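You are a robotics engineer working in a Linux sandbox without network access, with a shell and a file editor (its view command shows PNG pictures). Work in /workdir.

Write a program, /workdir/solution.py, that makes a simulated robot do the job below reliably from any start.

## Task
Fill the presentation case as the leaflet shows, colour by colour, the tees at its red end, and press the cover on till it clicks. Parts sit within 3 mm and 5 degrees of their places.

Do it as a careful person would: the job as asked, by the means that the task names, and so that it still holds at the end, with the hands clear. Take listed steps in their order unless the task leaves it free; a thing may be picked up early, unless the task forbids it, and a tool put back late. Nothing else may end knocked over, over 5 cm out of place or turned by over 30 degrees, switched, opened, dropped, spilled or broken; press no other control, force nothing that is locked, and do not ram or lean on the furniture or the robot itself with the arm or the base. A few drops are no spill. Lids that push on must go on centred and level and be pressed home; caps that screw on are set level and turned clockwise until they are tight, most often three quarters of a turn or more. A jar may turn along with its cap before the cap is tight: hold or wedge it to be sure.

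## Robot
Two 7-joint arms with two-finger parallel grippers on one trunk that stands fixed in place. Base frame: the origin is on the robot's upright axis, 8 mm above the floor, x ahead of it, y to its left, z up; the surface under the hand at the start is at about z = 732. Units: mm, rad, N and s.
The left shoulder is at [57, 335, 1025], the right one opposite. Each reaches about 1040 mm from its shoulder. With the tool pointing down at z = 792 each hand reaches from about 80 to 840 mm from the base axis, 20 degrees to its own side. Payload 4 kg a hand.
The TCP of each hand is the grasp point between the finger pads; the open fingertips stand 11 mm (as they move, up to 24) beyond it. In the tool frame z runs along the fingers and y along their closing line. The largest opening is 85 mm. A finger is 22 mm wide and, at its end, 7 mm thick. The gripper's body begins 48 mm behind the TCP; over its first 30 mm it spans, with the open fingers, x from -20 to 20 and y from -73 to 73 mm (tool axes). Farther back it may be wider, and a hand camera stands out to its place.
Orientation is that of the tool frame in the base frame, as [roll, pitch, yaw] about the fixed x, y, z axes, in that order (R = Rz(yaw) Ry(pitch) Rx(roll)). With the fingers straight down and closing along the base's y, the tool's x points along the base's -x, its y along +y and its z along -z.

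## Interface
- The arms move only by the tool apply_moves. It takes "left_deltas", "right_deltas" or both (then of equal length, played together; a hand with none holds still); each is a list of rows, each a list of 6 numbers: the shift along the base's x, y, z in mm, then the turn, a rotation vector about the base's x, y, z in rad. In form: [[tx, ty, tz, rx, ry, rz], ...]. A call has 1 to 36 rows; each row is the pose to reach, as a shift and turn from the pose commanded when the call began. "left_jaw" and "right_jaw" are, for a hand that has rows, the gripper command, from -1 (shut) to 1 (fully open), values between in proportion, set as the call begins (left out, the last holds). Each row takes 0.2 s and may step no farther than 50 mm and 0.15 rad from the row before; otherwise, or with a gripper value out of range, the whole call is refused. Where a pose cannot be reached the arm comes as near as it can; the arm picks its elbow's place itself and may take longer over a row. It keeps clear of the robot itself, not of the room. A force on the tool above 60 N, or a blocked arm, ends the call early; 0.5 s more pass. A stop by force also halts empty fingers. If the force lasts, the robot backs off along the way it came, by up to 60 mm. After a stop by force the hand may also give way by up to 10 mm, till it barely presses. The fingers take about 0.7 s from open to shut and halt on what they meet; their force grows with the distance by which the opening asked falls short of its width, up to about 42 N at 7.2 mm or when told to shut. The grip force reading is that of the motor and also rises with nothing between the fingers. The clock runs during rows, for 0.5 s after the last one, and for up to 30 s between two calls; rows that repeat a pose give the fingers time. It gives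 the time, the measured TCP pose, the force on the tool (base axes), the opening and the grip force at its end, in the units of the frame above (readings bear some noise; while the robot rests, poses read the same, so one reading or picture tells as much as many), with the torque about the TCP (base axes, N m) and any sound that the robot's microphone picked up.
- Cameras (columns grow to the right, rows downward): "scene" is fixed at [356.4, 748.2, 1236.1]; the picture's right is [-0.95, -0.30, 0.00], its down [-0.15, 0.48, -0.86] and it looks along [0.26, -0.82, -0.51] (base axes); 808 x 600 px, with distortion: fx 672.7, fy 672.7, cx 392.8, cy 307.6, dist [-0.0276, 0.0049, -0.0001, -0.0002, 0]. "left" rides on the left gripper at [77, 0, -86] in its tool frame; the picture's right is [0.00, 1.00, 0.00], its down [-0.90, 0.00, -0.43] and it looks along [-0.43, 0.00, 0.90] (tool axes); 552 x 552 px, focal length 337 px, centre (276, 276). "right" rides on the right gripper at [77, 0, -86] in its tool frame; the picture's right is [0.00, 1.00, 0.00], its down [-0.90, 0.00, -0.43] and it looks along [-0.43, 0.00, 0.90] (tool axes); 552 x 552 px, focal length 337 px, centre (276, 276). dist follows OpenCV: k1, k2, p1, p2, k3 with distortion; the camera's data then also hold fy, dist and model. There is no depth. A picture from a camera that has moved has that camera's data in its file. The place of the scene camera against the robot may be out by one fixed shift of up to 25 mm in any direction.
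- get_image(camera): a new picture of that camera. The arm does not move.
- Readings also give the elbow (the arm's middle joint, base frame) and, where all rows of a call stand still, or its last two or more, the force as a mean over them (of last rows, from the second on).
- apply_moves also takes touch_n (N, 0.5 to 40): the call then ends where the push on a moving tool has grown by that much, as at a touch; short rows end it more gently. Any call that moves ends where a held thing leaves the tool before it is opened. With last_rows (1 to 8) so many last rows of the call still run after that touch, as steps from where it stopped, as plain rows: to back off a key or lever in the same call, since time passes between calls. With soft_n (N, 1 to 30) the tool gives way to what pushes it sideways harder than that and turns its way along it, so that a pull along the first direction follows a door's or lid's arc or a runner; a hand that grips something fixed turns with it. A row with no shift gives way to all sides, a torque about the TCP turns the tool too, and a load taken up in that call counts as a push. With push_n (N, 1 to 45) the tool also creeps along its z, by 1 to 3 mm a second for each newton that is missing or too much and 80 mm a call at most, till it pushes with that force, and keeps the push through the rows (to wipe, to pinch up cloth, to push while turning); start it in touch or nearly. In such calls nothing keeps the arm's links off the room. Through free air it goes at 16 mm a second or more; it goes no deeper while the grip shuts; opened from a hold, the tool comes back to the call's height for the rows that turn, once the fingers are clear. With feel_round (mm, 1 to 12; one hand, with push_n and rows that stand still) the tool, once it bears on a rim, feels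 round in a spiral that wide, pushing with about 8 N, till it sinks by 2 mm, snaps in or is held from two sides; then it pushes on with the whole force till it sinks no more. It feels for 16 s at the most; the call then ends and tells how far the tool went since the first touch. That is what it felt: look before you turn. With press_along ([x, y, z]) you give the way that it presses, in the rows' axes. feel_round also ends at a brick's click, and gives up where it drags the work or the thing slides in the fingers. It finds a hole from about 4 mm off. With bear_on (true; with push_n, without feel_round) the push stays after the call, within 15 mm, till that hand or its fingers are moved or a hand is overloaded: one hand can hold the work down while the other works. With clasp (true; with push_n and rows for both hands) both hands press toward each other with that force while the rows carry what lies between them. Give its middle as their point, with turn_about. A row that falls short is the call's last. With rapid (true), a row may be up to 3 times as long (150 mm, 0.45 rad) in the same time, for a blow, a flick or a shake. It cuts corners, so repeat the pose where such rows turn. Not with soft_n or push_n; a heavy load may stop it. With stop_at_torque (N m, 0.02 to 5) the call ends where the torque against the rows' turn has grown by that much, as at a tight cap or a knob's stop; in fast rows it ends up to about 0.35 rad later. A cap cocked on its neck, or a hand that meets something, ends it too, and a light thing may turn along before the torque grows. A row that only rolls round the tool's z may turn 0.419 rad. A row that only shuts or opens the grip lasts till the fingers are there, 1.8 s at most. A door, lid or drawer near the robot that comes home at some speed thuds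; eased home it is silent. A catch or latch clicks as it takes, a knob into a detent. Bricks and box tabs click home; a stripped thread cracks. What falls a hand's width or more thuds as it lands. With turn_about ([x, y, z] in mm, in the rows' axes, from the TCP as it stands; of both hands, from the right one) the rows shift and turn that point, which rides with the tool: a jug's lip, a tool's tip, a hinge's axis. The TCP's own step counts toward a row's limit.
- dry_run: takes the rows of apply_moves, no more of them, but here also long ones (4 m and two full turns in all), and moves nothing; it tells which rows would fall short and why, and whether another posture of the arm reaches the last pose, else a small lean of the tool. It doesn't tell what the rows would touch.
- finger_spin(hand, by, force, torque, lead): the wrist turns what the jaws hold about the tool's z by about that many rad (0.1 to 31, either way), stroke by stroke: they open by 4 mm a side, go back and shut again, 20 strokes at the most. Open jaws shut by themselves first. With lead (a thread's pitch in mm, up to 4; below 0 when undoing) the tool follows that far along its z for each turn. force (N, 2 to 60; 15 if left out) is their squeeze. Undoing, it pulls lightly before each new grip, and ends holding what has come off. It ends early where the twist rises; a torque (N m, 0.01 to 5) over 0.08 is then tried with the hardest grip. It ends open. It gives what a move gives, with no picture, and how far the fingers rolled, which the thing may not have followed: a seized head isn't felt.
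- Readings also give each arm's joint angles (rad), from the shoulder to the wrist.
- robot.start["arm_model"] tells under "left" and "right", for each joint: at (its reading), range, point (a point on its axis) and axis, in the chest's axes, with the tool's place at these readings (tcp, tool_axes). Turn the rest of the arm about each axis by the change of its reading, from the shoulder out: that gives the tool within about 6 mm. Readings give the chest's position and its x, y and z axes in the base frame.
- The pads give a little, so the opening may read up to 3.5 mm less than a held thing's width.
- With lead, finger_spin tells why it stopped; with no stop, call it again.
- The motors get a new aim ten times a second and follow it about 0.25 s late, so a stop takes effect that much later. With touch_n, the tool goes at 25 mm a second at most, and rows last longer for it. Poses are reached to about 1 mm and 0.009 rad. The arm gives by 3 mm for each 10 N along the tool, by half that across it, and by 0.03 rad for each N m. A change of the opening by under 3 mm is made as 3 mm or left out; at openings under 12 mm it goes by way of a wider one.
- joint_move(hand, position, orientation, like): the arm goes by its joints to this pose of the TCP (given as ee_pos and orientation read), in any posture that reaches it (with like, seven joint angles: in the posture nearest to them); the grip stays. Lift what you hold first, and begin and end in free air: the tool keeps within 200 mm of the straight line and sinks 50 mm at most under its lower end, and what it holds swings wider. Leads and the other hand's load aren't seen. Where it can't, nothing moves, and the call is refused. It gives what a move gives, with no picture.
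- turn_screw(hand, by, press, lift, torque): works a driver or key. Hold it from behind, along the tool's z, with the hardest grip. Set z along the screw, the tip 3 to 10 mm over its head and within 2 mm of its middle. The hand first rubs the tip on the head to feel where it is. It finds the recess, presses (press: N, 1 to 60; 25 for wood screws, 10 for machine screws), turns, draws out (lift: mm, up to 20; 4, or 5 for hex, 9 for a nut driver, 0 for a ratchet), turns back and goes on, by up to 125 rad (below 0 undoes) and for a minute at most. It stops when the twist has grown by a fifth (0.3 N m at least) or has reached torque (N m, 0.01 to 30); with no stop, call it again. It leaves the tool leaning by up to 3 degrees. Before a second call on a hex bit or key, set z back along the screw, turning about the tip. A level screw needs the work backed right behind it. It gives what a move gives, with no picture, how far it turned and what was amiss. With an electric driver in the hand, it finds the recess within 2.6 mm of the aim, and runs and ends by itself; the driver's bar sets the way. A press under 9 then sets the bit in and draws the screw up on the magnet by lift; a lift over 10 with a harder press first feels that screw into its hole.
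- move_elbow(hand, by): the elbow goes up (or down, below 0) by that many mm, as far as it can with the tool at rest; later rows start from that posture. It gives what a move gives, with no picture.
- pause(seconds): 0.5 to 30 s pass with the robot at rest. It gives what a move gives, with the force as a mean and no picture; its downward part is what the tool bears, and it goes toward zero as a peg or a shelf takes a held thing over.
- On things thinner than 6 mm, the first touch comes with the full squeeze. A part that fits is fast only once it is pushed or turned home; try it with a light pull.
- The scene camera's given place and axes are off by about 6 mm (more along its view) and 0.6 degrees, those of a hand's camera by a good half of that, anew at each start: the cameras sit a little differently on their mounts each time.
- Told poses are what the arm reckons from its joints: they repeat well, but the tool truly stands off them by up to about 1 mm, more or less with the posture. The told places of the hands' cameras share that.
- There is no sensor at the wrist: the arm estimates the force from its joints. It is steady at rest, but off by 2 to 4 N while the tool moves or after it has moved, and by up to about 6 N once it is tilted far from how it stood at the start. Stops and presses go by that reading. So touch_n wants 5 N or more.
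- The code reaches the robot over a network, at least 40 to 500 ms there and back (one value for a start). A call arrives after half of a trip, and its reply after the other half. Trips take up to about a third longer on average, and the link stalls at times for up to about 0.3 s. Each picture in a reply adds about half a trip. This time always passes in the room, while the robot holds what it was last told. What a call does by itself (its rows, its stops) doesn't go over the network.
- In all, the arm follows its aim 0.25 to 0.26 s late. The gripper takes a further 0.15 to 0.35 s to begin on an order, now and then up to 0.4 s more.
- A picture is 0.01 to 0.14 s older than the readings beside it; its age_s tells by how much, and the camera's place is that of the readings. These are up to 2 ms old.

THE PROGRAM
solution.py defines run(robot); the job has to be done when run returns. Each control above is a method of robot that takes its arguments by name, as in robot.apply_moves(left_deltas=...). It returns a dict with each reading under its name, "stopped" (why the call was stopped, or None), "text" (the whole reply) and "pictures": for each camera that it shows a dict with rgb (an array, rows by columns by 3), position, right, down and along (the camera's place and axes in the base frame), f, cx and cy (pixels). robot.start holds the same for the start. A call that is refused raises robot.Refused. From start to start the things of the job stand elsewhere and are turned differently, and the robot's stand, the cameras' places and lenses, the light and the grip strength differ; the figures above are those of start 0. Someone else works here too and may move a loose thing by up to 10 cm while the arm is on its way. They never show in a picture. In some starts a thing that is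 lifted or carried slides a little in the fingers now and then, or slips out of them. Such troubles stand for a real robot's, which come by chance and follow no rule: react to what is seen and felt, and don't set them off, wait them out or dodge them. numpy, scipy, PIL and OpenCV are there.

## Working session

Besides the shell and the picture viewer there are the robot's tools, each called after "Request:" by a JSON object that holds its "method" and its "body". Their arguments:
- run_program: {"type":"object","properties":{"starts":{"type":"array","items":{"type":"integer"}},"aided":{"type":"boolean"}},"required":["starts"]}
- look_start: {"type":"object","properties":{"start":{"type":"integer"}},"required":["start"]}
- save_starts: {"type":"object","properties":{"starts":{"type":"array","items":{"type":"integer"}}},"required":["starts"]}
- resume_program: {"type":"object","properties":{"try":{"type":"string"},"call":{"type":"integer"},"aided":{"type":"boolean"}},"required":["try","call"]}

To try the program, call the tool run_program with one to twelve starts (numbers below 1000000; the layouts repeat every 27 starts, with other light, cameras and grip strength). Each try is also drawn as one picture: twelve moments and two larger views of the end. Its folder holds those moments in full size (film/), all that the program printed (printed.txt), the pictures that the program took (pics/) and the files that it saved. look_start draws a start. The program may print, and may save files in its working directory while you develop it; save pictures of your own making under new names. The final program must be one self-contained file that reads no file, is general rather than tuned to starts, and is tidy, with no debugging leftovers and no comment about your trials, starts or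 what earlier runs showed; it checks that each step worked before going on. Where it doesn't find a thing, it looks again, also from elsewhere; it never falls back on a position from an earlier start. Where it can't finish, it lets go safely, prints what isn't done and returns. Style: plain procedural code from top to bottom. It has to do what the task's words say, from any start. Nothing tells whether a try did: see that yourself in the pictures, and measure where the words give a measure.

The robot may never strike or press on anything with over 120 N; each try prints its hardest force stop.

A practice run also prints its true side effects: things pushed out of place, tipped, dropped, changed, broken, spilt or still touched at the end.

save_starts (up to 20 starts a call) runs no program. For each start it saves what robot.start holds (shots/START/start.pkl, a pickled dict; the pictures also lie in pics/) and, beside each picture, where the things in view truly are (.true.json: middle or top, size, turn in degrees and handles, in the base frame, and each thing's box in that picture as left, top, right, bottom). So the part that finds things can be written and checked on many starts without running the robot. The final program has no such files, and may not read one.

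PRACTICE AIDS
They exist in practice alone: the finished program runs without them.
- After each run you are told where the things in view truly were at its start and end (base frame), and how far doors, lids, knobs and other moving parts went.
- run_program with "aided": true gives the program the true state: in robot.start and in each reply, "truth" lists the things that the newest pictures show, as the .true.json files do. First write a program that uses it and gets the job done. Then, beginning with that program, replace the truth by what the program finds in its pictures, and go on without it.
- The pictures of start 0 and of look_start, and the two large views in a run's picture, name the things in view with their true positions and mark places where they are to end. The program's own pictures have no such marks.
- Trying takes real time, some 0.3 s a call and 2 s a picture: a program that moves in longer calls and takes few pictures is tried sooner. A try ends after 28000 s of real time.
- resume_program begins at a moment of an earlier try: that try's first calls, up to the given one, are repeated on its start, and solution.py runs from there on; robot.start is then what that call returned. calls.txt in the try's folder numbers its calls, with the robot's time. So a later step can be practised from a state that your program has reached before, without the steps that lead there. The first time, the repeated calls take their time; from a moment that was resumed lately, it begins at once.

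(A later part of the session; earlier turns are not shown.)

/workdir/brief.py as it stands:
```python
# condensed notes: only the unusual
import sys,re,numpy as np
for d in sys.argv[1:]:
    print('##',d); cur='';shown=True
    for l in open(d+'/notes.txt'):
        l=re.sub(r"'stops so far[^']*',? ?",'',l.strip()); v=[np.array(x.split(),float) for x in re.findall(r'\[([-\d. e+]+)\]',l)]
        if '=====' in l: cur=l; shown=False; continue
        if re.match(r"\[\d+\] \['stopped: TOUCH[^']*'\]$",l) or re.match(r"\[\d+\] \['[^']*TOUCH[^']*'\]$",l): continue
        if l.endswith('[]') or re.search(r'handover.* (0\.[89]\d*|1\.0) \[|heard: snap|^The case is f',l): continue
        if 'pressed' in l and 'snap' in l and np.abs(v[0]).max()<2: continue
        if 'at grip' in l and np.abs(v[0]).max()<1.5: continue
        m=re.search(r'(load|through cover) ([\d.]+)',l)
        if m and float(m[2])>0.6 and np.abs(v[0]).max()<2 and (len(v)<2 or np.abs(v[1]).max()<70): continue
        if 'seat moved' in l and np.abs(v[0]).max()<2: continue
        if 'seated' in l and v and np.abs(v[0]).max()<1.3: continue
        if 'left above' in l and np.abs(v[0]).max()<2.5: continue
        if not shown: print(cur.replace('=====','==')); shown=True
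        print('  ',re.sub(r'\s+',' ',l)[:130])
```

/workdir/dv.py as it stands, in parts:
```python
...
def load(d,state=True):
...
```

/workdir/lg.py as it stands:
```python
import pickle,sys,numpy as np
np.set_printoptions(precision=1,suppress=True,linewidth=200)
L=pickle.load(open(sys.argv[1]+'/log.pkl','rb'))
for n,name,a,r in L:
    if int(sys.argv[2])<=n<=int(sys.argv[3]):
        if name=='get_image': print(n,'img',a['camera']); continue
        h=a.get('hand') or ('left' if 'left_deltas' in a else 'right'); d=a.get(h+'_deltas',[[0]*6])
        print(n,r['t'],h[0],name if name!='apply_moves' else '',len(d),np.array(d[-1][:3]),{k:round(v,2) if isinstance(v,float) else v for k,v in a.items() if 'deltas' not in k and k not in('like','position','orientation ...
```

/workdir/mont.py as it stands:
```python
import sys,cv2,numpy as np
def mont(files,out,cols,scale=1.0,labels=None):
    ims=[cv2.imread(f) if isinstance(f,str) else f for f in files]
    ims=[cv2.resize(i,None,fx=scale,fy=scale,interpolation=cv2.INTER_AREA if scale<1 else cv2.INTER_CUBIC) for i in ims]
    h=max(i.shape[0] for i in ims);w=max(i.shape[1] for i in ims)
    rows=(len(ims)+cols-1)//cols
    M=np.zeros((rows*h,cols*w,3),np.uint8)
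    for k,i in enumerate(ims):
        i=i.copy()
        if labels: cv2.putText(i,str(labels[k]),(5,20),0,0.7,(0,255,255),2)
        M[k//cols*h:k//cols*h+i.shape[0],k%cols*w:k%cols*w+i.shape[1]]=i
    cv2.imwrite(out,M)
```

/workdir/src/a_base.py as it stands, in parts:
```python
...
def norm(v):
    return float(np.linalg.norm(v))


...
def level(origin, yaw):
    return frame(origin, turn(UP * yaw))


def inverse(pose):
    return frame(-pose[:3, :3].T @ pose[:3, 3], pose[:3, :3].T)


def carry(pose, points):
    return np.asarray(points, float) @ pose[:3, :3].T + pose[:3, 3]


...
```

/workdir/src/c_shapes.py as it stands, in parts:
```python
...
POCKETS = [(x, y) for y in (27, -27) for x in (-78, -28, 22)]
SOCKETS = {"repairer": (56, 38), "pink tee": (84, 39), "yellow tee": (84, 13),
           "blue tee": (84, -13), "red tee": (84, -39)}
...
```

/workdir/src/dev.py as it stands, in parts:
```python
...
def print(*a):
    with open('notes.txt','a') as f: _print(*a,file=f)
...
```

Request:
{"method": "run_program", "body": {"starts": [5,6,8,10,11,12,14,15,18,19,20,21], "aided": true}}

```text
start 5: the program ran to its end; ended at 666 s after 276 calls; force stops 0; side effects: none; picture: runs/019_start5/film.png
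truly, at the start (base frame, mm): presentation case middle [626.0, -63.0, 763.0], turned 103.0 degrees; green insert middle [424.0, 164.0, 768.0], turned 176.0 degrees; white lake ball middle [753.0, 208.0, 775.0], turned 87.0 degrees; yellow lake ball middle [672.0, 253.0, 775.0], turned 81.0 degrees; white lake ball middle [704.0, 130.0, 775.0], turned 92.0 degrees; orange lake ball middle [688.0, 192.0, 775.0], turned 87.0 degrees; pink lake ball middle [768.0, 147.0, 775.0], turned 94.0 degrees; orange lake ball middle [736.0, 270.0, 775.0], turned 79.0 degrees; pitch mark repairer middle [697.0, -329.0, 778.0], turned -94.0 degrees; red castle tee middle [751.0, -417.0, 754.0], turned -126.0 degrees; blue castle tee middle [765.0, -298.0, 754.0], turned 37.0 degrees; yellow castle tee middle [684.0, -493.0, 776.0], turned -94.0 degrees; pink castle tee middle [691.0, -412.0, 779.0], turned -94.0 degrees; clear cover middle [500.0, -401.0, 791.0], turned -64.0 degrees; ball rest middle [720.0, 200.0, 754.0], turned -76.0 degrees; tee block middle [691.0, -411.0, 760.0], turned -94.0 degrees
truly, at the end (base frame, mm): presentation case middle [626.0, -65.0, 763.0], turned 102.0 degrees; green insert middle [625.0, -65.0, 780.0], turned 102.0 degrees; white lake ball middle [597.0, -51.0, 793.0], turned 48.0 degrees; yellow lake ball middle [607.0, -96.0, 793.0], turned 62.0 degrees; white lake ball middle [616.0, -141.0, 793.0], turned 176.0 degrees; orange lake ball middle [646.0, -40.0, 793.0], turned 79.0 degrees; pink lake ball middle [655.0, -85.0, 793.0], turned 86.0 degrees; orange lake ball middle [665.0, -130.0, 793.0], turned 51.0 degrees; pitch mark repairer middle [580.0, -22.0, 787.0], turned -78.0 degrees; red castle tee middle [645.0, 19.0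, 780.0], turned 101.0 degrees; blue castle tee middle [621.0, 13.0, 782.0], turned 13.0 degrees; yellow castle tee middle [597.0, 8.0, 785.0], turned 1.0 degrees; pink castle tee middle [574.0, 3.0, 788.0], turned -39.0 degrees; clear cover middle [626.0, -65.0, 802.0], turned -78.0 degrees; tee block middle [691.0, -411.0, 760.0], turned -95.0 degrees

start 6: the program ran to its end; ended at 665 s after 302 calls; force stops 0; side effects: none; picture: runs/019_start6/film.png
truly, at the start (base frame, mm): presentation case middle [562.0, 41.0, 764.0], turned -168.0 degrees; green insert middle [479.0, 379.0, 770.0], turned 66.0 degrees; white lake ball middle [728.0, 291.0, 776.0], turned 86.0 degrees; yellow lake ball middle [652.0, 337.0, 776.0], turned 84.0 degrees; white lake ball middle [683.0, 214.0, 776.0], turned 88.0 degrees; orange lake ball middle [667.0, 275.0, 776.0], turned 86.0 degrees; pink lake ball middle [744.0, 229.0, 776.0], turned 84.0 degrees; orange lake ball middle [713.0, 352.0, 776.0], turned 89.0 degrees; pitch mark repairer middle [724.0, -141.0, 779.0], turned -87.0 degrees; red castle tee middle [775.0, -269.0, 754.0], turned 179.0 degrees; blue castle tee middle [767.0, -194.0, 754.0], turned 174.0 degrees; yellow castle tee middle [733.0, -317.0, 778.0], turned -87.0 degrees; pink castle tee middle [729.0, -230.0, 780.0], turned -87.0 degrees; clear cover middle [585.0, -285.0, 794.0], turned -66.0 degrees; ball rest middle [698.0, 283.0, 754.0], turned -76.0 degrees
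truly, at the end (base frame, mm): presentation case middle [560.0, 41.0, 764.0], turned -168.0 degrees; green insert middle [561.0, 40.0, 781.0], turned -168.0 degrees; white lake ball middle [546.0, 9.0, 796.0], turned 48.0 degrees; yellow lake ball middle [594.0, 19.0, 796.0], turned 46.0 degrees; white lake ball middle [642.0, 30.0, 796.0], turned 69.0 degrees; orange lake ball middle [631.0, 82.0, 796.0], turned 69.0 degrees; pink lake ball middle [583.0, 72.0, 796.0], turned 96.0 degrees; orange lake ball middle [535.0, 61.0, 796.0], turned 69.0 degrees; pitch mark repairer middle [515.0, -8.0, 789.0], turned 12.0 degrees; red castle tee middle [473.0, 61.0, 781.0], turned 22.0 degrees; yellow castle tee middle [483.0, 9.0, 787.0], turned 61.0 degrees; pink castle tee middle [489.0, -15.0, 790.0], turned -27.0 degrees; clear cover middle [560.0, 41.0, 806.0], turned 12.0 degrees

start 8: the program ran to its end; ended at 630 s after 277 calls; force stops 0; side effects: none; picture: runs/019_start8/film.png
truly, at the start (base frame, mm): presentation case middle [514.0, 0.0, 764.0], turned 167.0 degrees; green insert middle [490.0, 305.0, 770.0], turned -156.0 degrees; white lake ball middle [764.0, 211.0, 776.0], turned 66.0 degrees; yellow lake ball middle [707.0, 281.0, 776.0], turned 60.0 degrees; white lake ball middle [693.0, 154.0, 776.0], turned 71.0 degrees; orange lake ball middle [701.0, 218.0, 776.0], turned 66.0 degrees; pink lake ball middle [758.0, 147.0, 776.0], turned 61.0 degrees; orange lake ball middle [772.0, 274.0, 776.0], turned 71.0 degrees; pitch mark repairer middle [695.0, -97.0, 780.0], turned -87.0 degrees; red castle tee middle [642.0, -337.0, 755.0], turned 140.0 degrees; blue castle tee middle [601.0, -189.0, 755.0],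 turned -173.0 degrees; yellow castle tee middle [705.0, -275.0, 778.0], turned -87.0 degrees; pink castle tee middle [700.0, -187.0, 781.0], turned -87.0 degrees; clear cover middle [459.0, -281.0, 794.0], turned -116.0 degrees; tee block middle [700.0, -186.0, 761.0], turned -87.0 degrees
truly, at the end (base frame, mm): presentation case middle [515.0, 0.0, 764.0], turned 168.0 degrees; green insert middle [516.0, -1.0, 782.0], turned 168.0 degrees; white lake ball middle [488.0, -23.0, 796.0], turned 23.0 degrees; yellow lake ball middle [537.0, -34.0, 796.0], turned 17.0 degrees; white lake ball middle [586.0, -44.0, 796.0], turned 49.0 degrees; orange lake ball middle [598.0, 8.0, 796.0], turned 34.0 degrees; pink lake ball middle [549.0, 19.0, 796.0], turned 79.0 degrees; orange lake ball middle [500.0, 30.0, 796.0], turned 78.0 degrees; pitch mark repairer middle [452.0, -26.0, 790.0], turned -12.0 degrees; red castle tee middle [443.0, 54.0, 782.0], turned -22.0 degrees; blue castle tee middle [437.0, 29.0, 785.0], turned 77.0 degrees; yellow castle tee middle [431.0, 4.0, 788.0], turned 27.0 degrees; pink castle tee middle [426.0, -21.0, 791.0], turned -44.0 degrees; clear cover middle [515.0, 0.0, 806.0], turned -12.0 degrees

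start 10: the program ran to its end; ended at 534 s after 262 calls; force stops 0; side effects: none; picture: runs/019_start10/film.png
truly, at the start (base frame, mm): presentation case middle [651.0, 60.0, 745.0], turned 96.0 degrees; green insert middle [395.0, 303.0, 751.0], turned 141.0 degrees; white lake ball middle [763.0, 319.0, 758.0], turned 82.0 degrees; yellow lake ball middle [690.0, 373.0, 758.0], turned 85.0 degrees; white lake ball middle [713.0, 244.0, 758.0], turned 78.0 degrees; orange lake ball middle [701.0, 308.0, 758.0], turned 82.0 degrees; pink lake ball middle [775.0, 255.0, 758.0], turned 83.0 degrees; orange lake ball middle [752.0, 384.0, 758.0], turned 81.0 degrees; pitch mark repairer middle [737.0, -121.0, 760.0], turned -88.0 degrees; red castle tee middle [793.0, -191.0, 736.0], turned -15.0 degrees; blue castle tee middle [774.0, -57.0, 736.0], turned -121.0 degrees; yellow castle tee middle [743.0, -294.0, 758.0], turned -88.0 degrees; pink castle tee middle [740.0, -208.0, 761.0], turned -88.0 degrees; clear cover middle [447.0, -182.0, 774.0], turned -72.0 degrees; tee block middle [740.0, -208.0, 742.0], turned -88.0 degrees; ball rest middle [732.0, 314.0, 735.0], turned -80.0 degrees
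truly, at the end (base frame, mm): presentation case middle [652.0, 62.0, 745.0], turned 96.0 degrees; green insert middle [653.0, 61.0, 762.0], turned 96.0 degrees; white lake ball middle [624.0, 80.0, 776.0], turned 38.0 degrees; yellow lake ball middle [629.0, 31.0, 776.0], turned 41.0 degrees; white lake ball middle [634.0, -17.0, 776.0], turned 44.0 degrees; orange lake ball middle [686.0, -12.0, 776.0], turned -10.0 degrees; pink lake ball middle [681.0, 37.0, 776.0], turned 59.0 degrees; orange lake ball middle [676.0, 85.0, 776.0], turned 136.0 degrees; pitch mark repairer middle [611.0, 112.0, 770.0], turned -84.0 degrees; red castle tee middle [681.0, 145.0, 762.0], turned 96.0 degrees; blue castle tee middle [658.0, 143.0, 765.0], turned -174.0 degrees; yellow castle tee middle [633.0, 141.0, 768.0], turned -135.0 degrees; pink castle tee middle [608.0, 138.0, 771.0], turned -45.0 degrees; clear cover middle [652.0, 62.0, 786.0], turned -84.0 degrees

start 11: the program ran to its end; ended at 591 s after 268 calls; force stops 0; side effects: none; picture: runs/019_start11/film.png
truly, at the start (base frame, mm): presentation case middle [549.0, 48.0, 762.0], turned 112.0 degrees; green insert middle [578.0, 342.0, 768.0], turned -100.0 degrees; white lake ball middle [775.0, 343.0, 774.0], turned 73.0 degrees; yellow lake ball middle [706.0, 405.0, 774.0], turned 69.0 degrees; white lake ball middle [708.0, 279.0, 774.0], turned 77.0 degrees; orange lake ball middle [708.0, 342.0, 774.0], turned 73.0 degrees; pink lake ball middle [775.0, 280.0, 774.0], turned 81.0 degrees; orange lake ball middle [773.0, 406.0, 774.0], turned 64.0 degrees; pitch mark repairer middle [819.0, -5.0, 777.0], turned -101.0 degrees; red castle tee middle [647.0, -276.0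, 754.0], turned 176.0 degrees; blue castle tee middle [701.0, -58.0, 754.0], turned 5.0 degrees; yellow castle tee middle [789.0, -168.0, 775.0], turned -101.0 degrees; pink castle tee middle [804.0, -87.0, 778.0], turned -101.0 degrees; clear cover middle [523.0, -229.0, 791.0], turned 79.0 degrees; tee block middle [804.0, -87.0, 760.0], turned -101.0 degrees; ball rest middle [741.0, 343.0, 753.0], turned -89.0 degrees
truly, at the end (base frame, mm): presentation case middle [546.0, 50.0, 762.0], turned 112.0 degrees; green insert middle [546.0, 49.0, 779.0], turned 111.0 degrees; white lake ball middle [515.0, 59.0, 793.0], turned 25.0 degrees; yellow lake ball middle [532.0, 16.0, 793.0], turned 20.0 degrees; white lake ball middle [549.0, -28.0, 793.0], turned 38.0 degrees; orange lake ball middle [596.0, -9.0, 793.0], turned 43.0 degrees; pink lake ball middle [579.0, 34.0, 793.0], turned 2.0 degrees; orange lake ball middle [562.0, 77.0, 793.0], turned 25.0 degrees; pitch mark repairer middle [495.0, 84.0, 787.0], turned -68.0 degrees; red castle tee middle [553.0, 135.0, 779.0], turned 110.0 degrees; blue castle tee middle [529.0, 126.0, 782.0], turned 22.0 degrees; yellow castle tee middle [506.0, 118.0, 785.0], turned -30.0 degrees; pink castle tee middle [484.0, 109.0, 788.0], turned -149.0 degrees; clear cover middle [546.0, 50.0, 802.0], turned 112.0 degrees

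start 12: the program ran to its end; ended at 583 s after 272 calls; force stops 0; side effects: none; picture: runs/019_start12/film.png
truly, at the start (base frame, mm): presentation case middle [533.0, 5.0, 762.0], turned 15.0 degrees; green insert middle [487.0, 230.0, 767.0], turned -143.0 degrees; white lake ball middle [735.0, 301.0, 774.0], turned 74.0 degrees; yellow lake ball middle [669.0, 362.0, 774.0], turned 68.0 degrees; white lake ball middle [673.0, 235.0, 774.0], turned 81.0 degrees; orange lake ball middle [670.0, 298.0, 774.0], turned 74.0 degrees; pink lake ball middle [737.0, 237.0, 774.0], turned 65.0 degrees; orange lake ball middle [733.0, 364.0, 774.0], turned 80.0 degrees; pitch mark repairer middle [705.0, -124.0, 777.0], turned -90.0 degrees; red castle tee middle [742.0, -150.0, 753.0], turned -179.0 degrees; blue castle tee middle [753.0, -4.0, 753.0], turned -111.0 degrees; yellow castle tee middle [704.0, -298.0, 775.0], turned -90.0 degrees; pink castle tee middle [704.0, -212.0, 778.0], turned -90.0 degrees; clear cover middle [455.0, -210.0, 791.0], turned 167.0 degrees; ball rest middle [703.0, 299.0, 752.0], turned -88.0 degrees; tee block middle [704.0, -211.0, 759.0], turned -90.0 degrees
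truly, at the end (base frame, mm): presentation case middle [533.0, 4.0, 762.0], turned 15.0 degrees; green insert middle [532.0, 5.0, 779.0], turned 15.0 degrees; white lake ball middle [546.0, 36.0, 793.0], turned 29.0 degrees; yellow lake ball middle [499.0, 23.0, 793.0], turned 12.0 degrees; white lake ball middle [452.0, 10.0, 793.0], turned -4.0 degrees; orange lake ball middle [465.0, -40.0, 793.0], turned -50.0 degrees; pink lake ball middle [513.0, -28.0, 793.0], turned 101.0 degrees; orange lake ball middle [560.0, -15.0, 793.0], turned 105.0 degrees; pitch mark repairer middle [575.0, 55.0, 787.0], turned 15.0 degrees; red castle tee middle [620.0, -10.0, 779.0], turned 36.0 degrees; blue castle tee middle [614.0, 14.0, 782.0], turned 106.0 degrees; yellow castle tee middle [608.0, 39.0, 785.0], turned -64.0 degrees; pink castle tee middle [601.0, 63.0, 788.0], turned -45.0 degrees; clear cover middle [533.0, 4.0, 803.0], turned -165.0 degrees; ball rest middle [703.0, 299.0, 752.0], turned -88.0 degrees

start 14: the program ran to its end; ended at 631 s after 282 calls; force stops 0; side effects: none; picture: runs/019_start14/film.png
truly, at the start (base frame, mm): presentation case middle [591.0, -21.0, 745.0], turned 2.0 degrees; green insert middle [531.0, 280.0, 750.0], turned -95.0 degrees; white lake ball middle [730.0, 178.0, 757.0], turned 77.0 degrees; yellow lake ball middle [656.0, 237.0, 757.0], turned 74.0 degrees; white lake ball middle [668.0, 107.0, 757.0], turned 82.0 degrees; orange lake ball middle [663.0, 172.0, 757.0], turned 77.0 degrees; pink lake ball middle [735.0, 113.0, 757.0], turned 77.0 degrees; orange lake ball middle [723.0, 243.0, 757.0], turned 77.0 degrees; pitch mark repairer middle [677.0, -256.0, 760.0], turned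 -85.0 degrees; red castle tee middle [758.0, -248.0, 736.0], turned 0.0 degrees; blue castle tee middle [704.0, -227.0, 736.0], turned 55.0 degrees; yellow castle tee middle [691.0, -429.0, 758.0], turned -85.0 degrees; pink castle tee middle [684.0, -343.0, 761.0], turned -85.0 degrees; clear cover middle [513.0, -316.0, 774.0], turned 94.0 degrees; ball rest middle [696.0, 175.0, 735.0], turned -85.0 degrees
truly, at the end (base frame, mm): presentation case middle [590.0, -21.0, 745.0], turned 1.0 degrees; green insert middle [589.0, -21.0, 762.0], turned 1.0 degrees; white lake ball middle [610.0, 6.0, 776.0], turned 41.0 degrees; yellow lake ball middle [561.0, 5.0, 776.0], turned 46.0 degrees; white lake ball middle [513.0, 4.0, 776.0], turned 54.0 degrees; orange lake ball middle [514.0, -49.0, 776.0], turned -122.0 degrees; pink lake ball middle [563.0, -48.0, 776.0], turned 98.0 degrees; orange lake ball middle [611.0, -46.0, 776.0], turned 70.0 degrees; pitch mark repairer middle [644.0, 18.0, 770.0], turned 2.0 degrees; red castle tee middle [673.0, -57.0, 762.0], turned -179.0 degrees; blue castle tee middle [671.0, -31.0, 765.0], turned 95.0 degrees; yellow castle tee middle [672.0, -6.0, 768.0], turned -100.0 degrees; pink castle tee middle [670.0, 19.0, 771.0], turned -30.0 degrees; clear cover middle [590.0, -21.0, 786.0], turned -179.0 degrees; tee block middle [684.0, -343.0, 742.0], turned -85.0 degrees

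start 15: the program ran to its end; ended at 563 s after 264 calls; force stops 0; side effects: none; picture: runs/019_start15/film.png
truly, at the start (base frame, mm): presentation case middle [544.0, -25.0, 751.0], turned -158.0 degrees; green insert middle [476.0, 257.0, 757.0], turned 97.0 degrees; white lake ball middle [761.0, 213.0, 763.0], turned 77.0 degrees; yellow lake ball middle [688.0, 273.0, 763.0], turned 72.0 degrees; white lake ball middle [700.0, 142.0, 763.0], turned 82.0 degrees; orange lake ball middle [694.0, 207.0, 763.0], turned 77.0 degrees; pink lake ball middle [767.0, 148.0, 763.0], turned 81.0 degrees; orange lake ball middle [755.0, 279.0, 763.0], turned 73.0 degrees; pitch mark repairer middle [774.0, -203.0, 767.0], turned -82.0 degrees; red castle tee middle [717.0, -261.0, 743.0], turned 0.0 degrees; blue castle tee middle [763.0, -103.0, 743.0], turned -140.0 degrees; yellow castle tee middle [798.0, -371.0, 765.0], turned -82.0 degrees; pink castle tee middle [786.0, -288.0, 768.0], turned -82.0 degrees; clear cover middle [530.0, -302.0, 780.0], turned -128.0 degrees; ball rest middle [727.0, 210.0, 742.0], turned -85.0 degrees; tee block middle [786.0, -288.0, 749.0], turned -82.0 degrees
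truly, at the end (base frame, mm): presentation case middle [544.0, -26.0, 751.0], turned -158.0 degrees; green insert middle [545.0, -26.0, 769.0], turned -158.0 degrees; white lake ball middle [536.0, -58.0, 782.0], turned 41.0 degrees; yellow lake ball middle [580.0, -40.0, 782.0], turned 35.0 degrees; white lake ball middle [624.0, -21.0, 782.0], turned 64.0 degrees; orange lake ball middle [604.0, 26.0, 782.0], turned 59.0 degrees; pink lake ball middle [560.0, 8.0, 782.0], turned 136.0 degrees; orange lake ball middle [516.0, -10.0, 782.0], turned -124.0 degrees; pitch mark repairer middle [510.0, -80.0, 776.0], turned 22.0 degrees; red castle tee middle [458.0, -21.0, 769.0], turned 32.0 degrees; blue castle tee middle [466.0, -45.0, 771.0], turned 112.0 degrees; yellow castle tee middle [477.0, -67.0, 774.0], turned 73.0 degrees; pink castle tee middle [486.0, -90.0, 777.0], turned -18.0 degrees; clear cover middle [544.0, -26.0, 792.0], turned -158.0 degrees

start 18: the program ran to its end; ended at 605 s after 265 calls; force stops 0; side effects: none; picture: runs/019_start18/film.png
truly, at the start (base frame, mm): presentation case middle [510.0, -105.0, 758.0], turned -32.0 degrees; green insert middle [438.0, 159.0, 763.0], turned 21.0 degrees; white lake ball middle [721.0, 279.0, 770.0], turned 65.0 degrees; yellow lake ball middle [661.0, 352.0, 770.0], turned 62.0 degrees; white lake ball middle [645.0, 223.0, 770.0], turned 68.0 degrees; orange lake ball middle [653.0, 287.0, 770.0], turned 65.0 degrees; pink lake ball middle [712.0, 214.0, 770.0], turned 67.0 degrees; orange lake ball middle [729.0, 343.0, 770.0], turned 63.0 degrees; pitch mark repairer middle [702.0, -217.0, 773.0], turned -83.0 degrees; red castle tee middle [791.0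, -186.0, 749.0], turned -17.0 degrees; blue castle tee middle [756.0, -137.0, 749.0], turned -105.0 degrees; yellow castle tee middle [721.0, -380.0, 771.0], turned -83.0 degrees; pink castle tee middle [712.0, -299.0, 773.0], turned -83.0 degrees; clear cover middle [562.0, -364.0, 786.0], turned -178.0 degrees; tee block middle [712.0, -299.0, 755.0], turned -83.0 degrees
truly, at the end (base frame, mm): presentation case middle [512.0, -104.0, 758.0], turned -32.0 degrees; green insert middle [512.0, -104.0, 774.0], turned -32.0 degrees; white lake ball middle [542.0, -93.0, 788.0], turned 1.0 degrees; yellow lake ball middle [503.0, -69.0, 788.0], turned 21.0 degrees; white lake ball middle [464.0, -44.0, 788.0], turned 26.0 degrees; orange lake ball middle [437.0, -87.0, 788.0], turned -165.0 degrees; pink lake ball middle [477.0, -111.0, 788.0], turned 67.0 degrees; orange lake ball middle [516.0, -136.0, 788.0], turned 31.0 degrees; pitch mark repairer middle [574.0, -101.0, 782.0], turned -32.0 degrees; red castle tee middle [559.0, -176.0, 774.0], turned 148.0 degrees; blue castle tee middle [571.0, -155.0, 777.0], turned 58.0 degrees; yellow castle tee middle [584.0, -135.0, 780.0], turned 47.0 degrees; pink castle tee middle [597.0, -115.0, 783.0], turned -32.0 degrees; clear cover middle [512.0, -104.0, 797.0], turned -32.0 degrees; ball rest middle [687.0, 283.0, 749.0], turned -97.0 degrees

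start 19: the program ran to its end; ended at 592 s after 279 calls; force stops 0; side effects: none; picture: runs/019_start19/film.png
truly, at the start (base frame, mm): presentation case middle [509.0, -37.0, 747.0], turned -145.0 degrees; green insert middle [346.0, 197.0, 752.0], turned -29.0 degrees; white lake ball middle [679.0, 228.0, 759.0], turned 73.0 degrees; yellow lake ball middle [613.0, 293.0, 759.0], turned 72.0 degrees; white lake ball middle [614.0, 162.0, 759.0], turned 74.0 degrees; orange lake ball middle [613.0, 228.0, 759.0], turned 73.0 degrees; pink lake ball middle [680.0, 163.0, 759.0], turned 74.0 degrees; orange lake ball middle [678.0, 294.0, 759.0], turned 71.0 degrees; pitch mark repairer middle [722.0, -230.0, 762.0], turned -79.0 degrees; red castle tee middle [746.0, -354.0, 754.0], turned -79.0 degrees; blue castle tee middle [615.0, -201.0, 738.0], turned -176.0 degrees; yellow castle tee middle [754.0, -394.0, 760.0], turned -79.0 degrees; pink castle tee middle [738.0, -313.0, 763.0], turned -79.0 degrees; clear cover middle [448.0, -306.0, 775.0], turned -12.0 degrees; ball rest middle [646.0, 228.0, 737.0], turned -89.0 degrees; tee block middle [738.0, -313.0, 744.0], turned -79.0 degrees
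truly, at the end (base frame, mm): presentation case middle [510.0, -36.0, 747.0], turned -145.0 degrees; green insert middle [510.0, -36.0, 763.0], turned -145.0 degrees; white lake ball middle [508.0, -68.0, 777.0], turned 49.0 degrees; yellow lake ball middle [547.0, -41.0, 777.0], turned 36.0 degrees; white lake ball middle [585.0, -14.0, 777.0], turned 51.0 degrees; orange lake ball middle [555.0, 27.0, 777.0], turned 137.0 degrees; pink lake ball middle [517.0, 0.0, 777.0], turned 19.0 degrees; orange lake ball middle [479.0, -27.0, 777.0], turned -123.0 degrees; pitch mark repairer middle [488.0, -95.0, 771.0], turned 35.0 degrees; red castle tee middle [426.0, -52.0, 763.0], turned -84.0 degrees; blue castle tee middle [440.0, -72.0, 766.0], turned -55.0 degrees; yellow castle tee middle [454.0, -91.0, 769.0], turned -76.0 degrees; pink castle tee middle [468.0, -110.0, 772.0], turned -24.0 degrees; clear cover middle [510.0, -36.0, 787.0], turned -145.0 degrees

start 20: the program ran to its end; ended at 616 s after 290 calls; force stops 0; side effects: none; picture: runs/019_start20/film.png
truly, at the start (base frame, mm): presentation case middle [654.0, -80.0, 755.0], turned -64.0 degrees; green insert middle [421.0, 139.0, 760.0], turned 53.0 degrees; white lake ball middle [758.0, 170.0, 766.0], turned 72.0 degrees; yellow lake ball middle [694.0, 233.0, 766.0], turned 74.0 degrees; white lake ball middle [694.0, 105.0, 766.0], turned 71.0 degrees; orange lake ball middle [694.0, 169.0, 766.0], turned 73.0 degrees; pink lake ball middle [758.0, 105.0, 766.0], turned 74.0 degrees; orange lake ball middle [758.0, 234.0, 766.0], turned 70.0 degrees; pitch mark repairer middle [594.0, -321.0, 770.0], turned -87.0 degrees; red castle tee middle [785.0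, -395.0, 746.0], turned 170.0 degrees; blue castle tee middle [593.0, -252.0, 746.0], turned -83.0 degrees; yellow castle tee middle [601.0, -486.0, 768.0], turned -87.0 degrees; pink castle tee middle [598.0, -404.0, 771.0], turned -87.0 degrees; clear cover middle [375.0, -254.0, 783.0], turned 131.0 degrees; tee block middle [598.0, -404.0, 752.0], turned -87.0 degrees
truly, at the end (base frame, mm): presentation case middle [655.0, -79.0, 755.0], turned -64.0 degrees; green insert middle [655.0, -78.0, 772.0], turned -64.0 degrees; white lake ball middle [687.0, -85.0, 785.0], turned 132.0 degrees; yellow lake ball middle [666.0, -44.0, 785.0], turned 51.0 degrees; white lake ball middle [646.0, -2.0, 785.0], turned 58.0 degrees; orange lake ball middle [601.0, -24.0, 785.0], turned -140.0 degrees; pink lake ball middle [622.0, -66.0, 785.0], turned 62.0 degrees; orange lake ball middle [642.0, -107.0, 785.0], turned -124.0 degrees; pitch mark repairer middle [710.0, -108.0, 779.0], turned -63.0 degrees; red castle tee middle [658.0, -164.0, 772.0], turned -144.0 degrees; blue castle tee middle [678.0, -153.0, 774.0], turned 26.0 degrees; yellow castle tee middle [700.0, -143.0, 777.0], turned 5.0 degrees; pink castle tee middle [722.0, -132.0, 780.0], turned -103.0 degrees; clear cover middle [655.0, -79.0, 794.0], turned 116.0 degrees; tee block middle [598.0, -404.0, 752.0], turned -87.0 degrees

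start 21: the program ran to its end; ended at 697 s after 275 calls; force stops 0; side effects: none; picture: runs/019_start21/film.png
truly, at the start (base frame, mm): presentation case middle [447.0, -133.0, 750.0], turned -6.0 degrees; green insert middle [418.0, 117.0, 756.0], turned 34.0 degrees; white lake ball middle [716.0, 257.0, 763.0], turned 87.0 degrees; yellow lake ball middle [638.0, 303.0, 763.0], turned 88.0 degrees; white lake ball middle [672.0, 178.0, 763.0], turned 86.0 degrees; orange lake ball middle [655.0, 240.0, 763.0], turned 87.0 degrees; pink lake ball middle [733.0, 194.0, 763.0], turned 88.0 degrees; orange lake ball middle [699.0, 319.0, 763.0], turned 87.0 degrees; pitch mark repairer middle [684.0, -221.0, 766.0], turned -92.0 degrees; red castle tee middle [627.0, -357.0, 741.0], turned 50.0 degrees; blue castle tee middle [745.0, -226.0, 741.0], turned 75.0 degrees; yellow castle tee middle [678.0, -398.0, 764.0], turned -92.0 degrees; pink castle tee middle [681.0, -310.0, 767.0], turned -92.0 degrees; clear cover middle [461.0, -401.0, 780.0], turned -67.0 degrees; ball rest middle [685.0, 248.0, 740.0], turned -75.0 degrees; tee block middle [681.0, -310.0, 747.0], turned -92.0 degrees
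truly, at the end (base frame, mm): presentation case middle [448.0, -134.0, 750.0], turned -7.0 degrees; green insert middle [447.0, -133.0, 768.0], turned -7.0 degrees; white lake ball middle [472.0, -109.0, 782.0], turned 30.0 degrees; yellow lake ball middle [423.0, -103.0, 782.0], turned 41.0 degrees; white lake ball middle [373.0, -97.0, 782.0], turned 39.0 degrees; orange lake ball middle [367.0, -151.0, 782.0], turned -51.0 degrees; pink lake ball middle [416.0, -157.0, 782.0], turned 82.0 degrees; orange lake ball middle [466.0, -163.0, 782.0], turned 100.0 degrees; pitch mark repairer middle [508.0, -103.0, 776.0], turned -7.0 degrees; red castle tee middle [527.0, -182.0, 768.0], turned 15.0 degrees; blue castle tee middle [529.0, -156.0, 771.0], turned 83.0 degrees; yellow castle tee middle [531.0, -129.0, 774.0], turned -114.0 degrees; pink castle tee middle [535.0, -105.0, 777.0], turned -38.0 degrees; clear cover middle [448.0, -134.0, 793.0], turned -7.0 degrees; tee block middle [681.0, -310.0, 747.0], turned -92.0 degrees
```

```bash
cd /workdir; python3 brief.py runs/019_* | cut -c1-140; cat runs/019_start6/printed.txt | head; ls runs/019_start6
```

```text
## runs/019_start10
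102 == white ball 3 190.1
   110 load 0.96 [-0.45 -0.08 -3.96] [0. 0. 0.]
116 == pink ball 5 215.9
   124 load 0.99 [-0.48 0.19 -2.65] [0. 0. 0.]
158 == pink tee 297.2
   167 load 0.53 [ 0.61 -0.15 0. ] [5.03 3.05 0.51]
243 == cover 488.4
   259 pressed [ 1.93 -0.43 -2.52] {'snap'}
   262 END 533.6
## runs/019_start11
28 == insert 61.2
   47 seated insert [-1.72 -0.32 0.01]
246 == cover 535.6
   Trying again: the cover is not where it was
   268 END 591.1
## runs/019_start12
26 == insert 50.8
   60 seated insert [-1.62 0.17 1.41]
103 == white ball 3 204.6
   111 load 0.96 [-0.21 -0.43 -3.84] [0. 0. 0.]
253 == cover 537.3
   268 left above [-1.15 -0.82 4.27] [-0.1 -1.8 -1.3]
   269 pressed [-0.77 -0.81 3.07] {'snap'}
   272 END 582.9
## runs/019_start14
26 == insert 55.3
   [33] ['stopped in row 5 (left hand): the held thing left the tool']
   Trying again: the insert has left the fingers
111 == white ball 3 229.4
   119 load 0.99 [ 0.54 0.26 -4.8 ] [0. 0. 0.]
125 == pink ball 5 257.1
   133 load 1.0 [ 0.42 -0.46 -6.36] [0. 0. 0.]
263 == cover 584.0
   272 load 0.85 [-0.08 -0.63 -2.26] [-2.84 0.88 2.01]
   272 through cover 0.86 [-2.67 1.64 0. ]
   272 seat moved [-2.67 1.64 0. ]
   278 left above [-0.93 -0.54 4.05] [ 0.2 -0.5 -2.3]
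   279 pressed [-0.74 -0.25 2.85] {'snap'}
   282 END 631.0
## runs/019_start15
244 == cover 514.6
   264 END 563.2
## runs/019_start18
245 == cover 553.1
   265 END 604.9
## runs/019_start19
   26 not seen red tee
261 == cover 549.7
   279 END 591.5
## runs/019_start20
26 == insert 51.0
   59 seated insert [-1.83 0.44 0.87]
88 == white ball 1 168.2
   96 load 0.96 [ 0.06 -0.12 -3.39] [0. 0. 0.]
180 == blue tee 359.1
   202 left above [ 0.65 -0.85 3.93] [ 0.3 -0.3 0.6]
221 == red tee 451.1
   [228] ['stopped in row 10 (right hand): the held thing left the tool']
   Trying again: the red tee has left the fingers
   [238] ['stopped in row 6 (right hand): the held thing left the tool']
   Trying again: the red tee has left the fingers
271 == cover 570.4
   286 left above [-0.36 0.57 3.63] [-2.7 -1.4 0.3]
   290 END 615.9
## runs/019_start21
   Trying again: the insert is not where it was
34 == insert 79.8
   52 seated insert [-1.51 0.88 -0.05]
81 == yellow ball 2 186.9
   90 load 0.94 [-0.74 0.82 -4.2 ] [0. 0. 0.]
256 == cover 645.4
   275 END 697.0
## runs/019_start5
   24 not seen cover
73 == yellow ball 2 168.4
   82 load 0.99 [-1.56 0.22 2.58] [0. 0. 0.]
216 == red tee 513.5
   Trying again: the red tee is not where it was
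247 == cover 590.0
   276 END 665.5
## runs/019_start6
28 == insert 60.3
   Trying again: the place for the insert was not seen under the hand
190 == blue tee 386.7
   222 load 0.56 [-0.08 -0.14 0. ] [ 0.26 4.7 -0.04]
284 == cover 622.9
   302 END 665.0
## runs/019_start8
28 == insert 63.1
   36 load 0.91 [-0.06 -0.02 2.99] [ 6.93 -28.84 2. ]
90 == white ball 1 190.6
   98 load 0.99 [-0.21 -0.17 -5.03] [0. 0. 0.]
104 == white ball 3 219.1
   112 load 0.94 [-0.7 0.35 -4.68] [0. 0. 0.]
175 == blue tee 372.0
   Trying again: no room for the fingers at the blue tee
258 == cover 581.2
   277 END 629.4
calls.txt
film
film.png
log.pkl
notes.txt
pics
printed.txt
snap.pkl
solution.py
state.pkl
views.pkl
```

View /workdir/runs/019_start6/film.png

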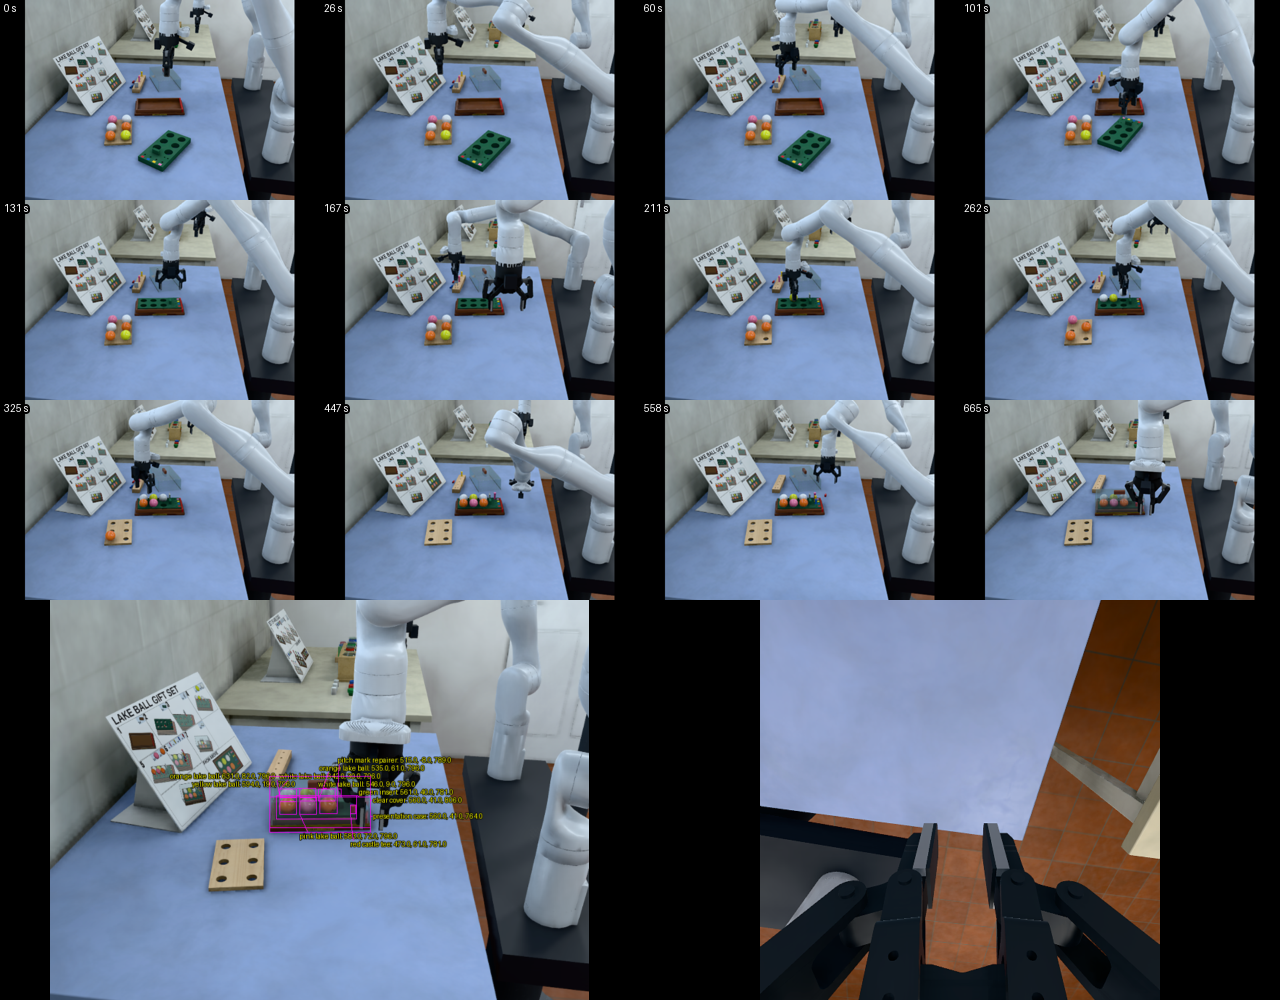

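```bash
cd /workdir && cat > fin.py <<'E'
# errors of the parts against their places (case frame) from the last logged truth
from dv import *
import sys
for d in sys.argv[1:]:
    L=pickle.load(open(d+'/log.pkl','rb')); S=pickle.load(open(d+'/state.pkl','rb')); k=S['scale']
    TT=[r['truth'] for n,nm,a,r in L if r.get('truth')]
    TT=[t.get('things',[]) if isinstance(t,dict) else t for t in TT]
    T=[t for t in TT if sum('lake ball' in x['name'] or 'castle' in x['name'] for x in t)==10 and any('case' in x['name'] for x in t)][-1]
    if d==sys.argv[1]: print(T[0])
    c=[x for x in T if 'case' in x['name']][0]; C=level(c['centre'],np.radians(c['turn'] if 'turn' in c else c['yaw']))
    seats=np.array([(0,0)]+POCKETS+list(SOCKETS.values()))*k; o=[]
    for x in T:
        if any(w in x['name'] for w in('insert','lake','castle','repairer')):
            p=carry(inverse(C),x['centre']); e=p[:2]-seats; e=e[np.argmin(np.linalg.norm(e,axis=1))]; o.append(round(norm(e),1))
    print(d[5:],round(k,3),o)
E
python3 fin.py runs/019_*; python3 lg.py runs/019_start20 221 250 | cut -c1-170; grep -n "at grip" runs/019_start20/notes.txt | tail -6
```

```text
{'name': 'presentation case', 'centre': [652.0, 62.0, 745.0], 'size': [238.0, 137.0, 29.0], 'yaw': 96.0, 'tilt': 0, 'foot_top_z': [730.0, 759.0]}
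019_start10 0.966 [1.4, 0.5, 1.4, 1.3, 1.8, 0.8, 0.9, 1.2, 1.7, 2.2, 2.0, 2.1]
019_start11 0.933 [1.0, 0.6, 0.5, 1.4, 1.1, 1.2, 1.5, 1.9, 2.9, 1.6, 0.6, 1.1]
019_start12 0.975 [1.4, 1.4, 1.0, 0.7, 1.7, 0.7, 1.0, 1.6, 2.5, 1.8, 1.8, 1.7]
019_start14 0.976 [1.0, 1.1, 1.2, 0.4, 0.4, 0.2, 1.4, 0.9, 0.7, 1.8, 0.9, 1.4]
019_start15 0.955 [1.0, 1.8, 1.6, 1.6, 0.7, 0.9, 1.1, 2.0, 2.4, 1.1, 2.8, 2.5]
019_start18 0.926 [0.0, 0.8, 0.3, 0.5, 0.5, 0.5, 0.0, 0.9, 0.3, 0.7, 0.3, 0.4]
019_start19 0.938 [0.0, 0.7, 1.2, 1.0, 0.5, 0.2, 0.4, 0.6, 1.7, 1.7, 1.5, 1.9]
019_start20 0.926 [1.0, 1.5, 0.7, 1.1, 1.0, 1.1, 1.4, 2.3, 1.6, 1.2, 0.6, 1.2]
019_start21 0.996 [1.4, 1.4, 1.1, 1.5, 0.7, 1.1, 0.6, 0.2, 1.0, 1.1, 2.8, 1.0]
019_start5 0.924 [1.0, 0.8, 0.5, 0.7, 0.2, 0.8, 0.5, 1.0, 0.6, 0.7, 1.2, 0.8]
019_start6 0.99 [1.4, 2.2, 2.1, 1.3, 1.6, 1.7, 2.5, 1.6, 2.4, 1.6, 2.7, 2.5]
019_start8 1.0 [1.4, 1.2, 1.8, 1.4, 2.5, 1.9, 1.3, 0.6, 2.6, 1.8, 1.1, 1.3]
221 img right
222 456.5 r  21 [  78.9 -259.3  -46.3] {'right_jaw': 1.0} [779.0, -401.6, 825.5] F [0.6, 0.4, 1.9] w 85.2 0.1 
223 img right
224 458.3 r  5 [  2.8  -3.5 -33.2] {'right_jaw': -0.63} [781.3, -405.1, 793.5] F [-0.9, 0.9, 2.5] w 16.1 0.0 
225 462.6 r  18 [  0.5  -0.  -32.2] {'touch_n': 6.0} [782.4, -404.9, 766.4] F [-0.8, -0.9, 2.2] w 16.1 0.3 stopped in row 18 (right hand): the force on the tool changed b
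226 464.4 r  4 [0. 0. 0.] {'right_jaw': -1.0} [782.5, -404.9, 766.4] F [-0.3, -0.9, 1.2] w 4.7 35.6 
227 466.3 r  7 [ 0.  0. 26.] {} [783.1, -404.8, 792.0] F [-1.1, -1.5, 1.4] w 4.7 35.4 
228 469.5 r  22 [-316.   344.8   59.4] {} [681.3, -294.7, 851.9] F [0.9, -2.2, -0.2] w 0.0 29.7 stopped in row 10 (right hand): the held thing left the tool; the commande
229 474.5 r  22 [-29.8 107.2 118.6] {'right_jaw': 1.0} [651.2, -187.0, 970.8] F [-1.8, -1.3, -0.2] w 85.2 0.0 
230 476.7 r  8 [-11.   40.2  -0.3] {'right_jaw': 1.0} [640.1, -146.7, 969.9] F [-0.8, -1.3, -0.1] w 85.2 0.1 
231 img right
232 482.8 r  22 [  49.7 -106.2    0. ] {'right_jaw': 1.0} [690.3, -253.3, 970.0] F [-0.8, 1.9, 1.3] w 85.2 0.1 
233 484.4 r  5 [   1.3   -3.5 -144.8] {'right_jaw': 1.0} [691.3, -256.7, 824.7] F [-0.8, -1.1, 1.5] w 85.2 0.0 
234 img right
235 486.2 r  5 [  0.4   0.5 -33.5] {'right_jaw': -0.63} [691.9, -255.7, 791.8] F [-3.5, -0.6, 3.0] w 16.1 0.2 
236 490.3 r  17 [ -0.2  -0.5 -31.6] {'touch_n': 6.0} [692.0, -256.7, 765.5] F [-1.9, 0.0, 2.1] w 16.1 0.1 stopped in row 17 (right hand): the force on the tool changed by
237 492.3 r  4 [0. 0. 0.] {'right_jaw': -1.0} [692.1, -256.7, 765.6] F [-1.5, 0.2, 1.5] w 4.3 35.1 
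238 493.8 r  7 [ 0.  0. 26.] {} [692.3, -256.6, 788.4] F [-0.4, 0.0, 0.2] w 0.0 30.9 stopped in row 6 (right hand): the held thing left the tool; the commanded pose is no
239 498.9 r  22 [-31.7 114.2 182.1] {'right_jaw': 1.0} [660.3, -142.6, 970.1] F [-0.8, -1.0, 0.1] w 85.2 0.1 
240 500.7 r  6 [-9.1 33.9  0.4] {'right_jaw': 1.0} [651.5, -108.3, 970.5] F [0.3, -0.7, -1.9] w 85.2 0.0 
241 img right
242 506.9 r  22 [  40.1 -145.2    0. ] {'right_jaw': 1.0} [691.9, -254.0, 970.7] F [-0.8, 0.0, 0.8] w 85.2 0.0 
243 508.4 r  5 [   1.2   -4.8 -145.5] {'right_jaw': 1.0} [692.4, -259.0, 825.0] F [0.1, -2.0, 1.7] w 85.2 0.1 
244 img right
245 510.2 r  5 [  1.    1.  -33.8] {'right_jaw': -0.63} [693.5, -258.0, 791.7] F [-1.6, -1.2, 1.2] w 15.5 0.1 
246 514.2 r  17 [ -0.1   0.  -31.5] {'touch_n': 6.0} [694.1, -257.8, 765.5] F [-1.1, -0.3, 1.3] w 16.1 0.5 stopped in row 17 (right hand): the force on the tool changed b
247 516.2 r  4 [0. 0. 0.] {'right_jaw': -1.0} [694.2, -257.8, 765.5] F [-0.6, -0.2, 0.5] w 4.3 34.9 
248 518.2 r  7 [ 0.  0. 26.] {} [694.4, -257.8, 791.8] F [-0.5, -1.2, 1.9] w 4.3 35.1 
249 523.0 r  18 [-259.3  234.8   58.2] {} [434.9, -23.6, 850.0] F [1.0, -1.5, 1.0] w 4.3 35.3 
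250 528.1 l  22 [  34.1 -380.4    0. ] {'left_jaw': 0.06} [434.1, 120.2, 1010.9] F [-1.0, -2.0, 0.2] w 45.3 0.0 
53:  184 at grip right [-0.19  0.21 -0.44] lean 0.0
61:  211 at grip right [ 0.31 -0.24  0.53] lean 0.01
69:  225 at grip right [-0.31 -0.53 -0.05] lean 0.08
73:  236 at grip right [ 0.59 -0.04 -0.34] lean 0.0
77:  246 at grip right [ 0.13 -0.73 -0.34] lean 0.0
96:  276 at grip right [0.27 0.5  0.25] lean 0.0
```

```bash
cd /workdir && cat > fin2.py <<'E'
from dv import *
import sys
E=[];F=[]
for d in sys.argv[1:]:
    L=pickle.load(open(d+'/log.pkl','rb')); S=pickle.load(open(d+'/state.pkl','rb')); k=S['scale']
    TT=[r['truth'] for n,nm,a,r in L if r.get('truth')]
    TT=[t.get('things',[]) if isinstance(t,dict) else t for t in TT]
    T=[t for t in TT if sum('lake ball' in x['name'] or 'castle' in x['name'] for x in t)==10 and any('case' in x['name'] for x in t)]
    if not T or 'snap' not in S['heard']: continue
    T=T[-1]
    c=[x for x in T if 'case' in x['name']][0]; C=level(c['centre'],np.radians(c['yaw']))
    i=[x for x in T if 'insert' in x['name']][0]
    seats=np.array([(0,0)]+POCKETS+list(SOCKETS.values()))*k; o=np.full((12,2),np.nan); tl=[]
    for x in T:
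        if any(w in x['name'] for w in('insert','lake','castle','repairer')):
            p=carry(inverse(C),x['centre']); e=p[:2]-seats; j=np.argmin(np.linalg.norm(e,axis=1)); o[j]=e[j]
            if 'ball' not in x['name']: tl.append(x['tilt'])
    sn=[l.split('insert')[1].strip() for l in open(d+'/notes.txt') if 'seated insert' in l]
    print(d[5:],'mean',np.nanmean(o,0),'dyaw',i['yaw']-c['yaw'],'tilts',tl,sn[-1]); E.append(o)
E=np.array(E); print(np.nanmean(E,0).T); print(np.nanstd(E,0).T)
E
python3 fin2.py runs/019_* runs/018_* runs/016_*
```

```text
019_start10 mean [-1.03 -0.66] dyaw 0.0 tilts [0, 0, 0, 0, 0, 0] [-0.93 -0.12 -0.06]
019_start11 mean [-0.97 -0.07] dyaw -1.0 tilts [0, 0, 0, 0, 0, 0] [-1.72 -0.32  0.01]
019_start12 mean [-0.75  1.21] dyaw 0.0 tilts [0, 0, 0, 0, 0, 0] [-1.62  0.17  1.41]
019_start14 mean [-0.58  0.43] dyaw 0.0 tilts [0, 0, 0, 0, 0, 0] [-1.05  0.11  0.47]
019_start15 mean [-1.5   0.45] dyaw 0.0 tilts [0, 0, 0, 0, 0, 0] [-0.65  0.24  0.07]
019_start18 mean [-0.27  0.03] dyaw 0.0 tilts [0, 0, 0, 0, 0, 0] [-0.78  0.43  0.06]
019_start19 mean [-0.71  0.23] dyaw 0.0 tilts [0, 0, 0, 0, 0, 0] [-1.17 -0.38  0.43]
019_start20 mean [-0.81  0.81] dyaw 0.0 tilts [0, 0, 0, 0, 0, 0] [-1.83  0.44  0.87]
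019_start21 mean [-0.76  0.72] dyaw 0.0 tilts [0, 0, 0, 0, 0, 0] [-1.51  0.88 -0.05]
019_start5 mean [-0.05  0.58] dyaw 0.0 tilts [0, 0, 0, 0, 0, 0] [-1.25  0.36 -0.2 ]
019_start6 mean [-1.22  1.46] dyaw 0.0 tilts [0, 0, 0, 0, 0, 0] [-1.02  0.42 -0.14]
019_start8 mean [-1.06  1.  ] dyaw 0.0 tilts [0, 0, 0, 0, 0, 0] [-0.8   0.52  0.01]
018_start1 mean [-0.61  1.15] dyaw 0.0 tilts [0, 0, 0, 0, 0, 0] [-1.08  0.41  0.24]
018_start13 mean [-1.1   0.78] dyaw 0.0 tilts [0, 0, 0, 0, 0, 0] [-1.26 -0.28  0.14]
018_start16 mean [-1.03  1.55] dyaw 1.0 tilts [0, 0, 0, 0, 0, 0] [-0.3   0.09  0.12]
018_start17 mean [-0.23 -0.05] dyaw 0.0 tilts [0, 0, 0, 0, 0, 0] [-0.74  0.88 -0.15]
018_start2 mean [-0.78  0.24] dyaw 0.0 tilts [0, 0, 0, 0, 0, 0] [-1.34  0.4   0.1 ]
018_start22 mean [0.01 1.18] dyaw 0.0 tilts [0, 0, 0, 0, 0, 0] [-0.83  1.13 -0.37]
018_start4 mean [-0.38  0.42] dyaw 0.0 tilts [0, 0, 0, 0, 0, 0] [-0.81  0.04 -0.02]
016_start0 mean [0.16 0.92] dyaw 0.0 tilts [0, 0, 0, 0, 0, 0] [ 0.29  0.21 -0.58]
016_start7 mean [-1.    0.79] dyaw 0.0 tilts [0, 0, 0, 0, 0, 0] [-0.38  0.32 -0.95]
016_start9 mean [-0.94  0.46] dyaw -1.0 tilts [0, 0, 0, 0, 0, 0] [-1.38  0.4  -0.72]
[[-0.63 -0.67 -0.72 -0.77 -0.58 -0.51 -0.65 -0.77 -0.83 -0.7  -0.95 -0.73]
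 [ 0.62  0.55  0.58  0.63  0.61  0.63  0.67  0.64  0.5   0.7   0.74  0.57]]
[[0.45 0.49 0.43 0.46 0.59 0.53 0.58 0.57 0.83 0.7  0.65 1.02]
 [0.55 0.54 0.56 0.53 0.73 0.48 0.58 0.8  0.93 1.08 0.97 1.11]]
```

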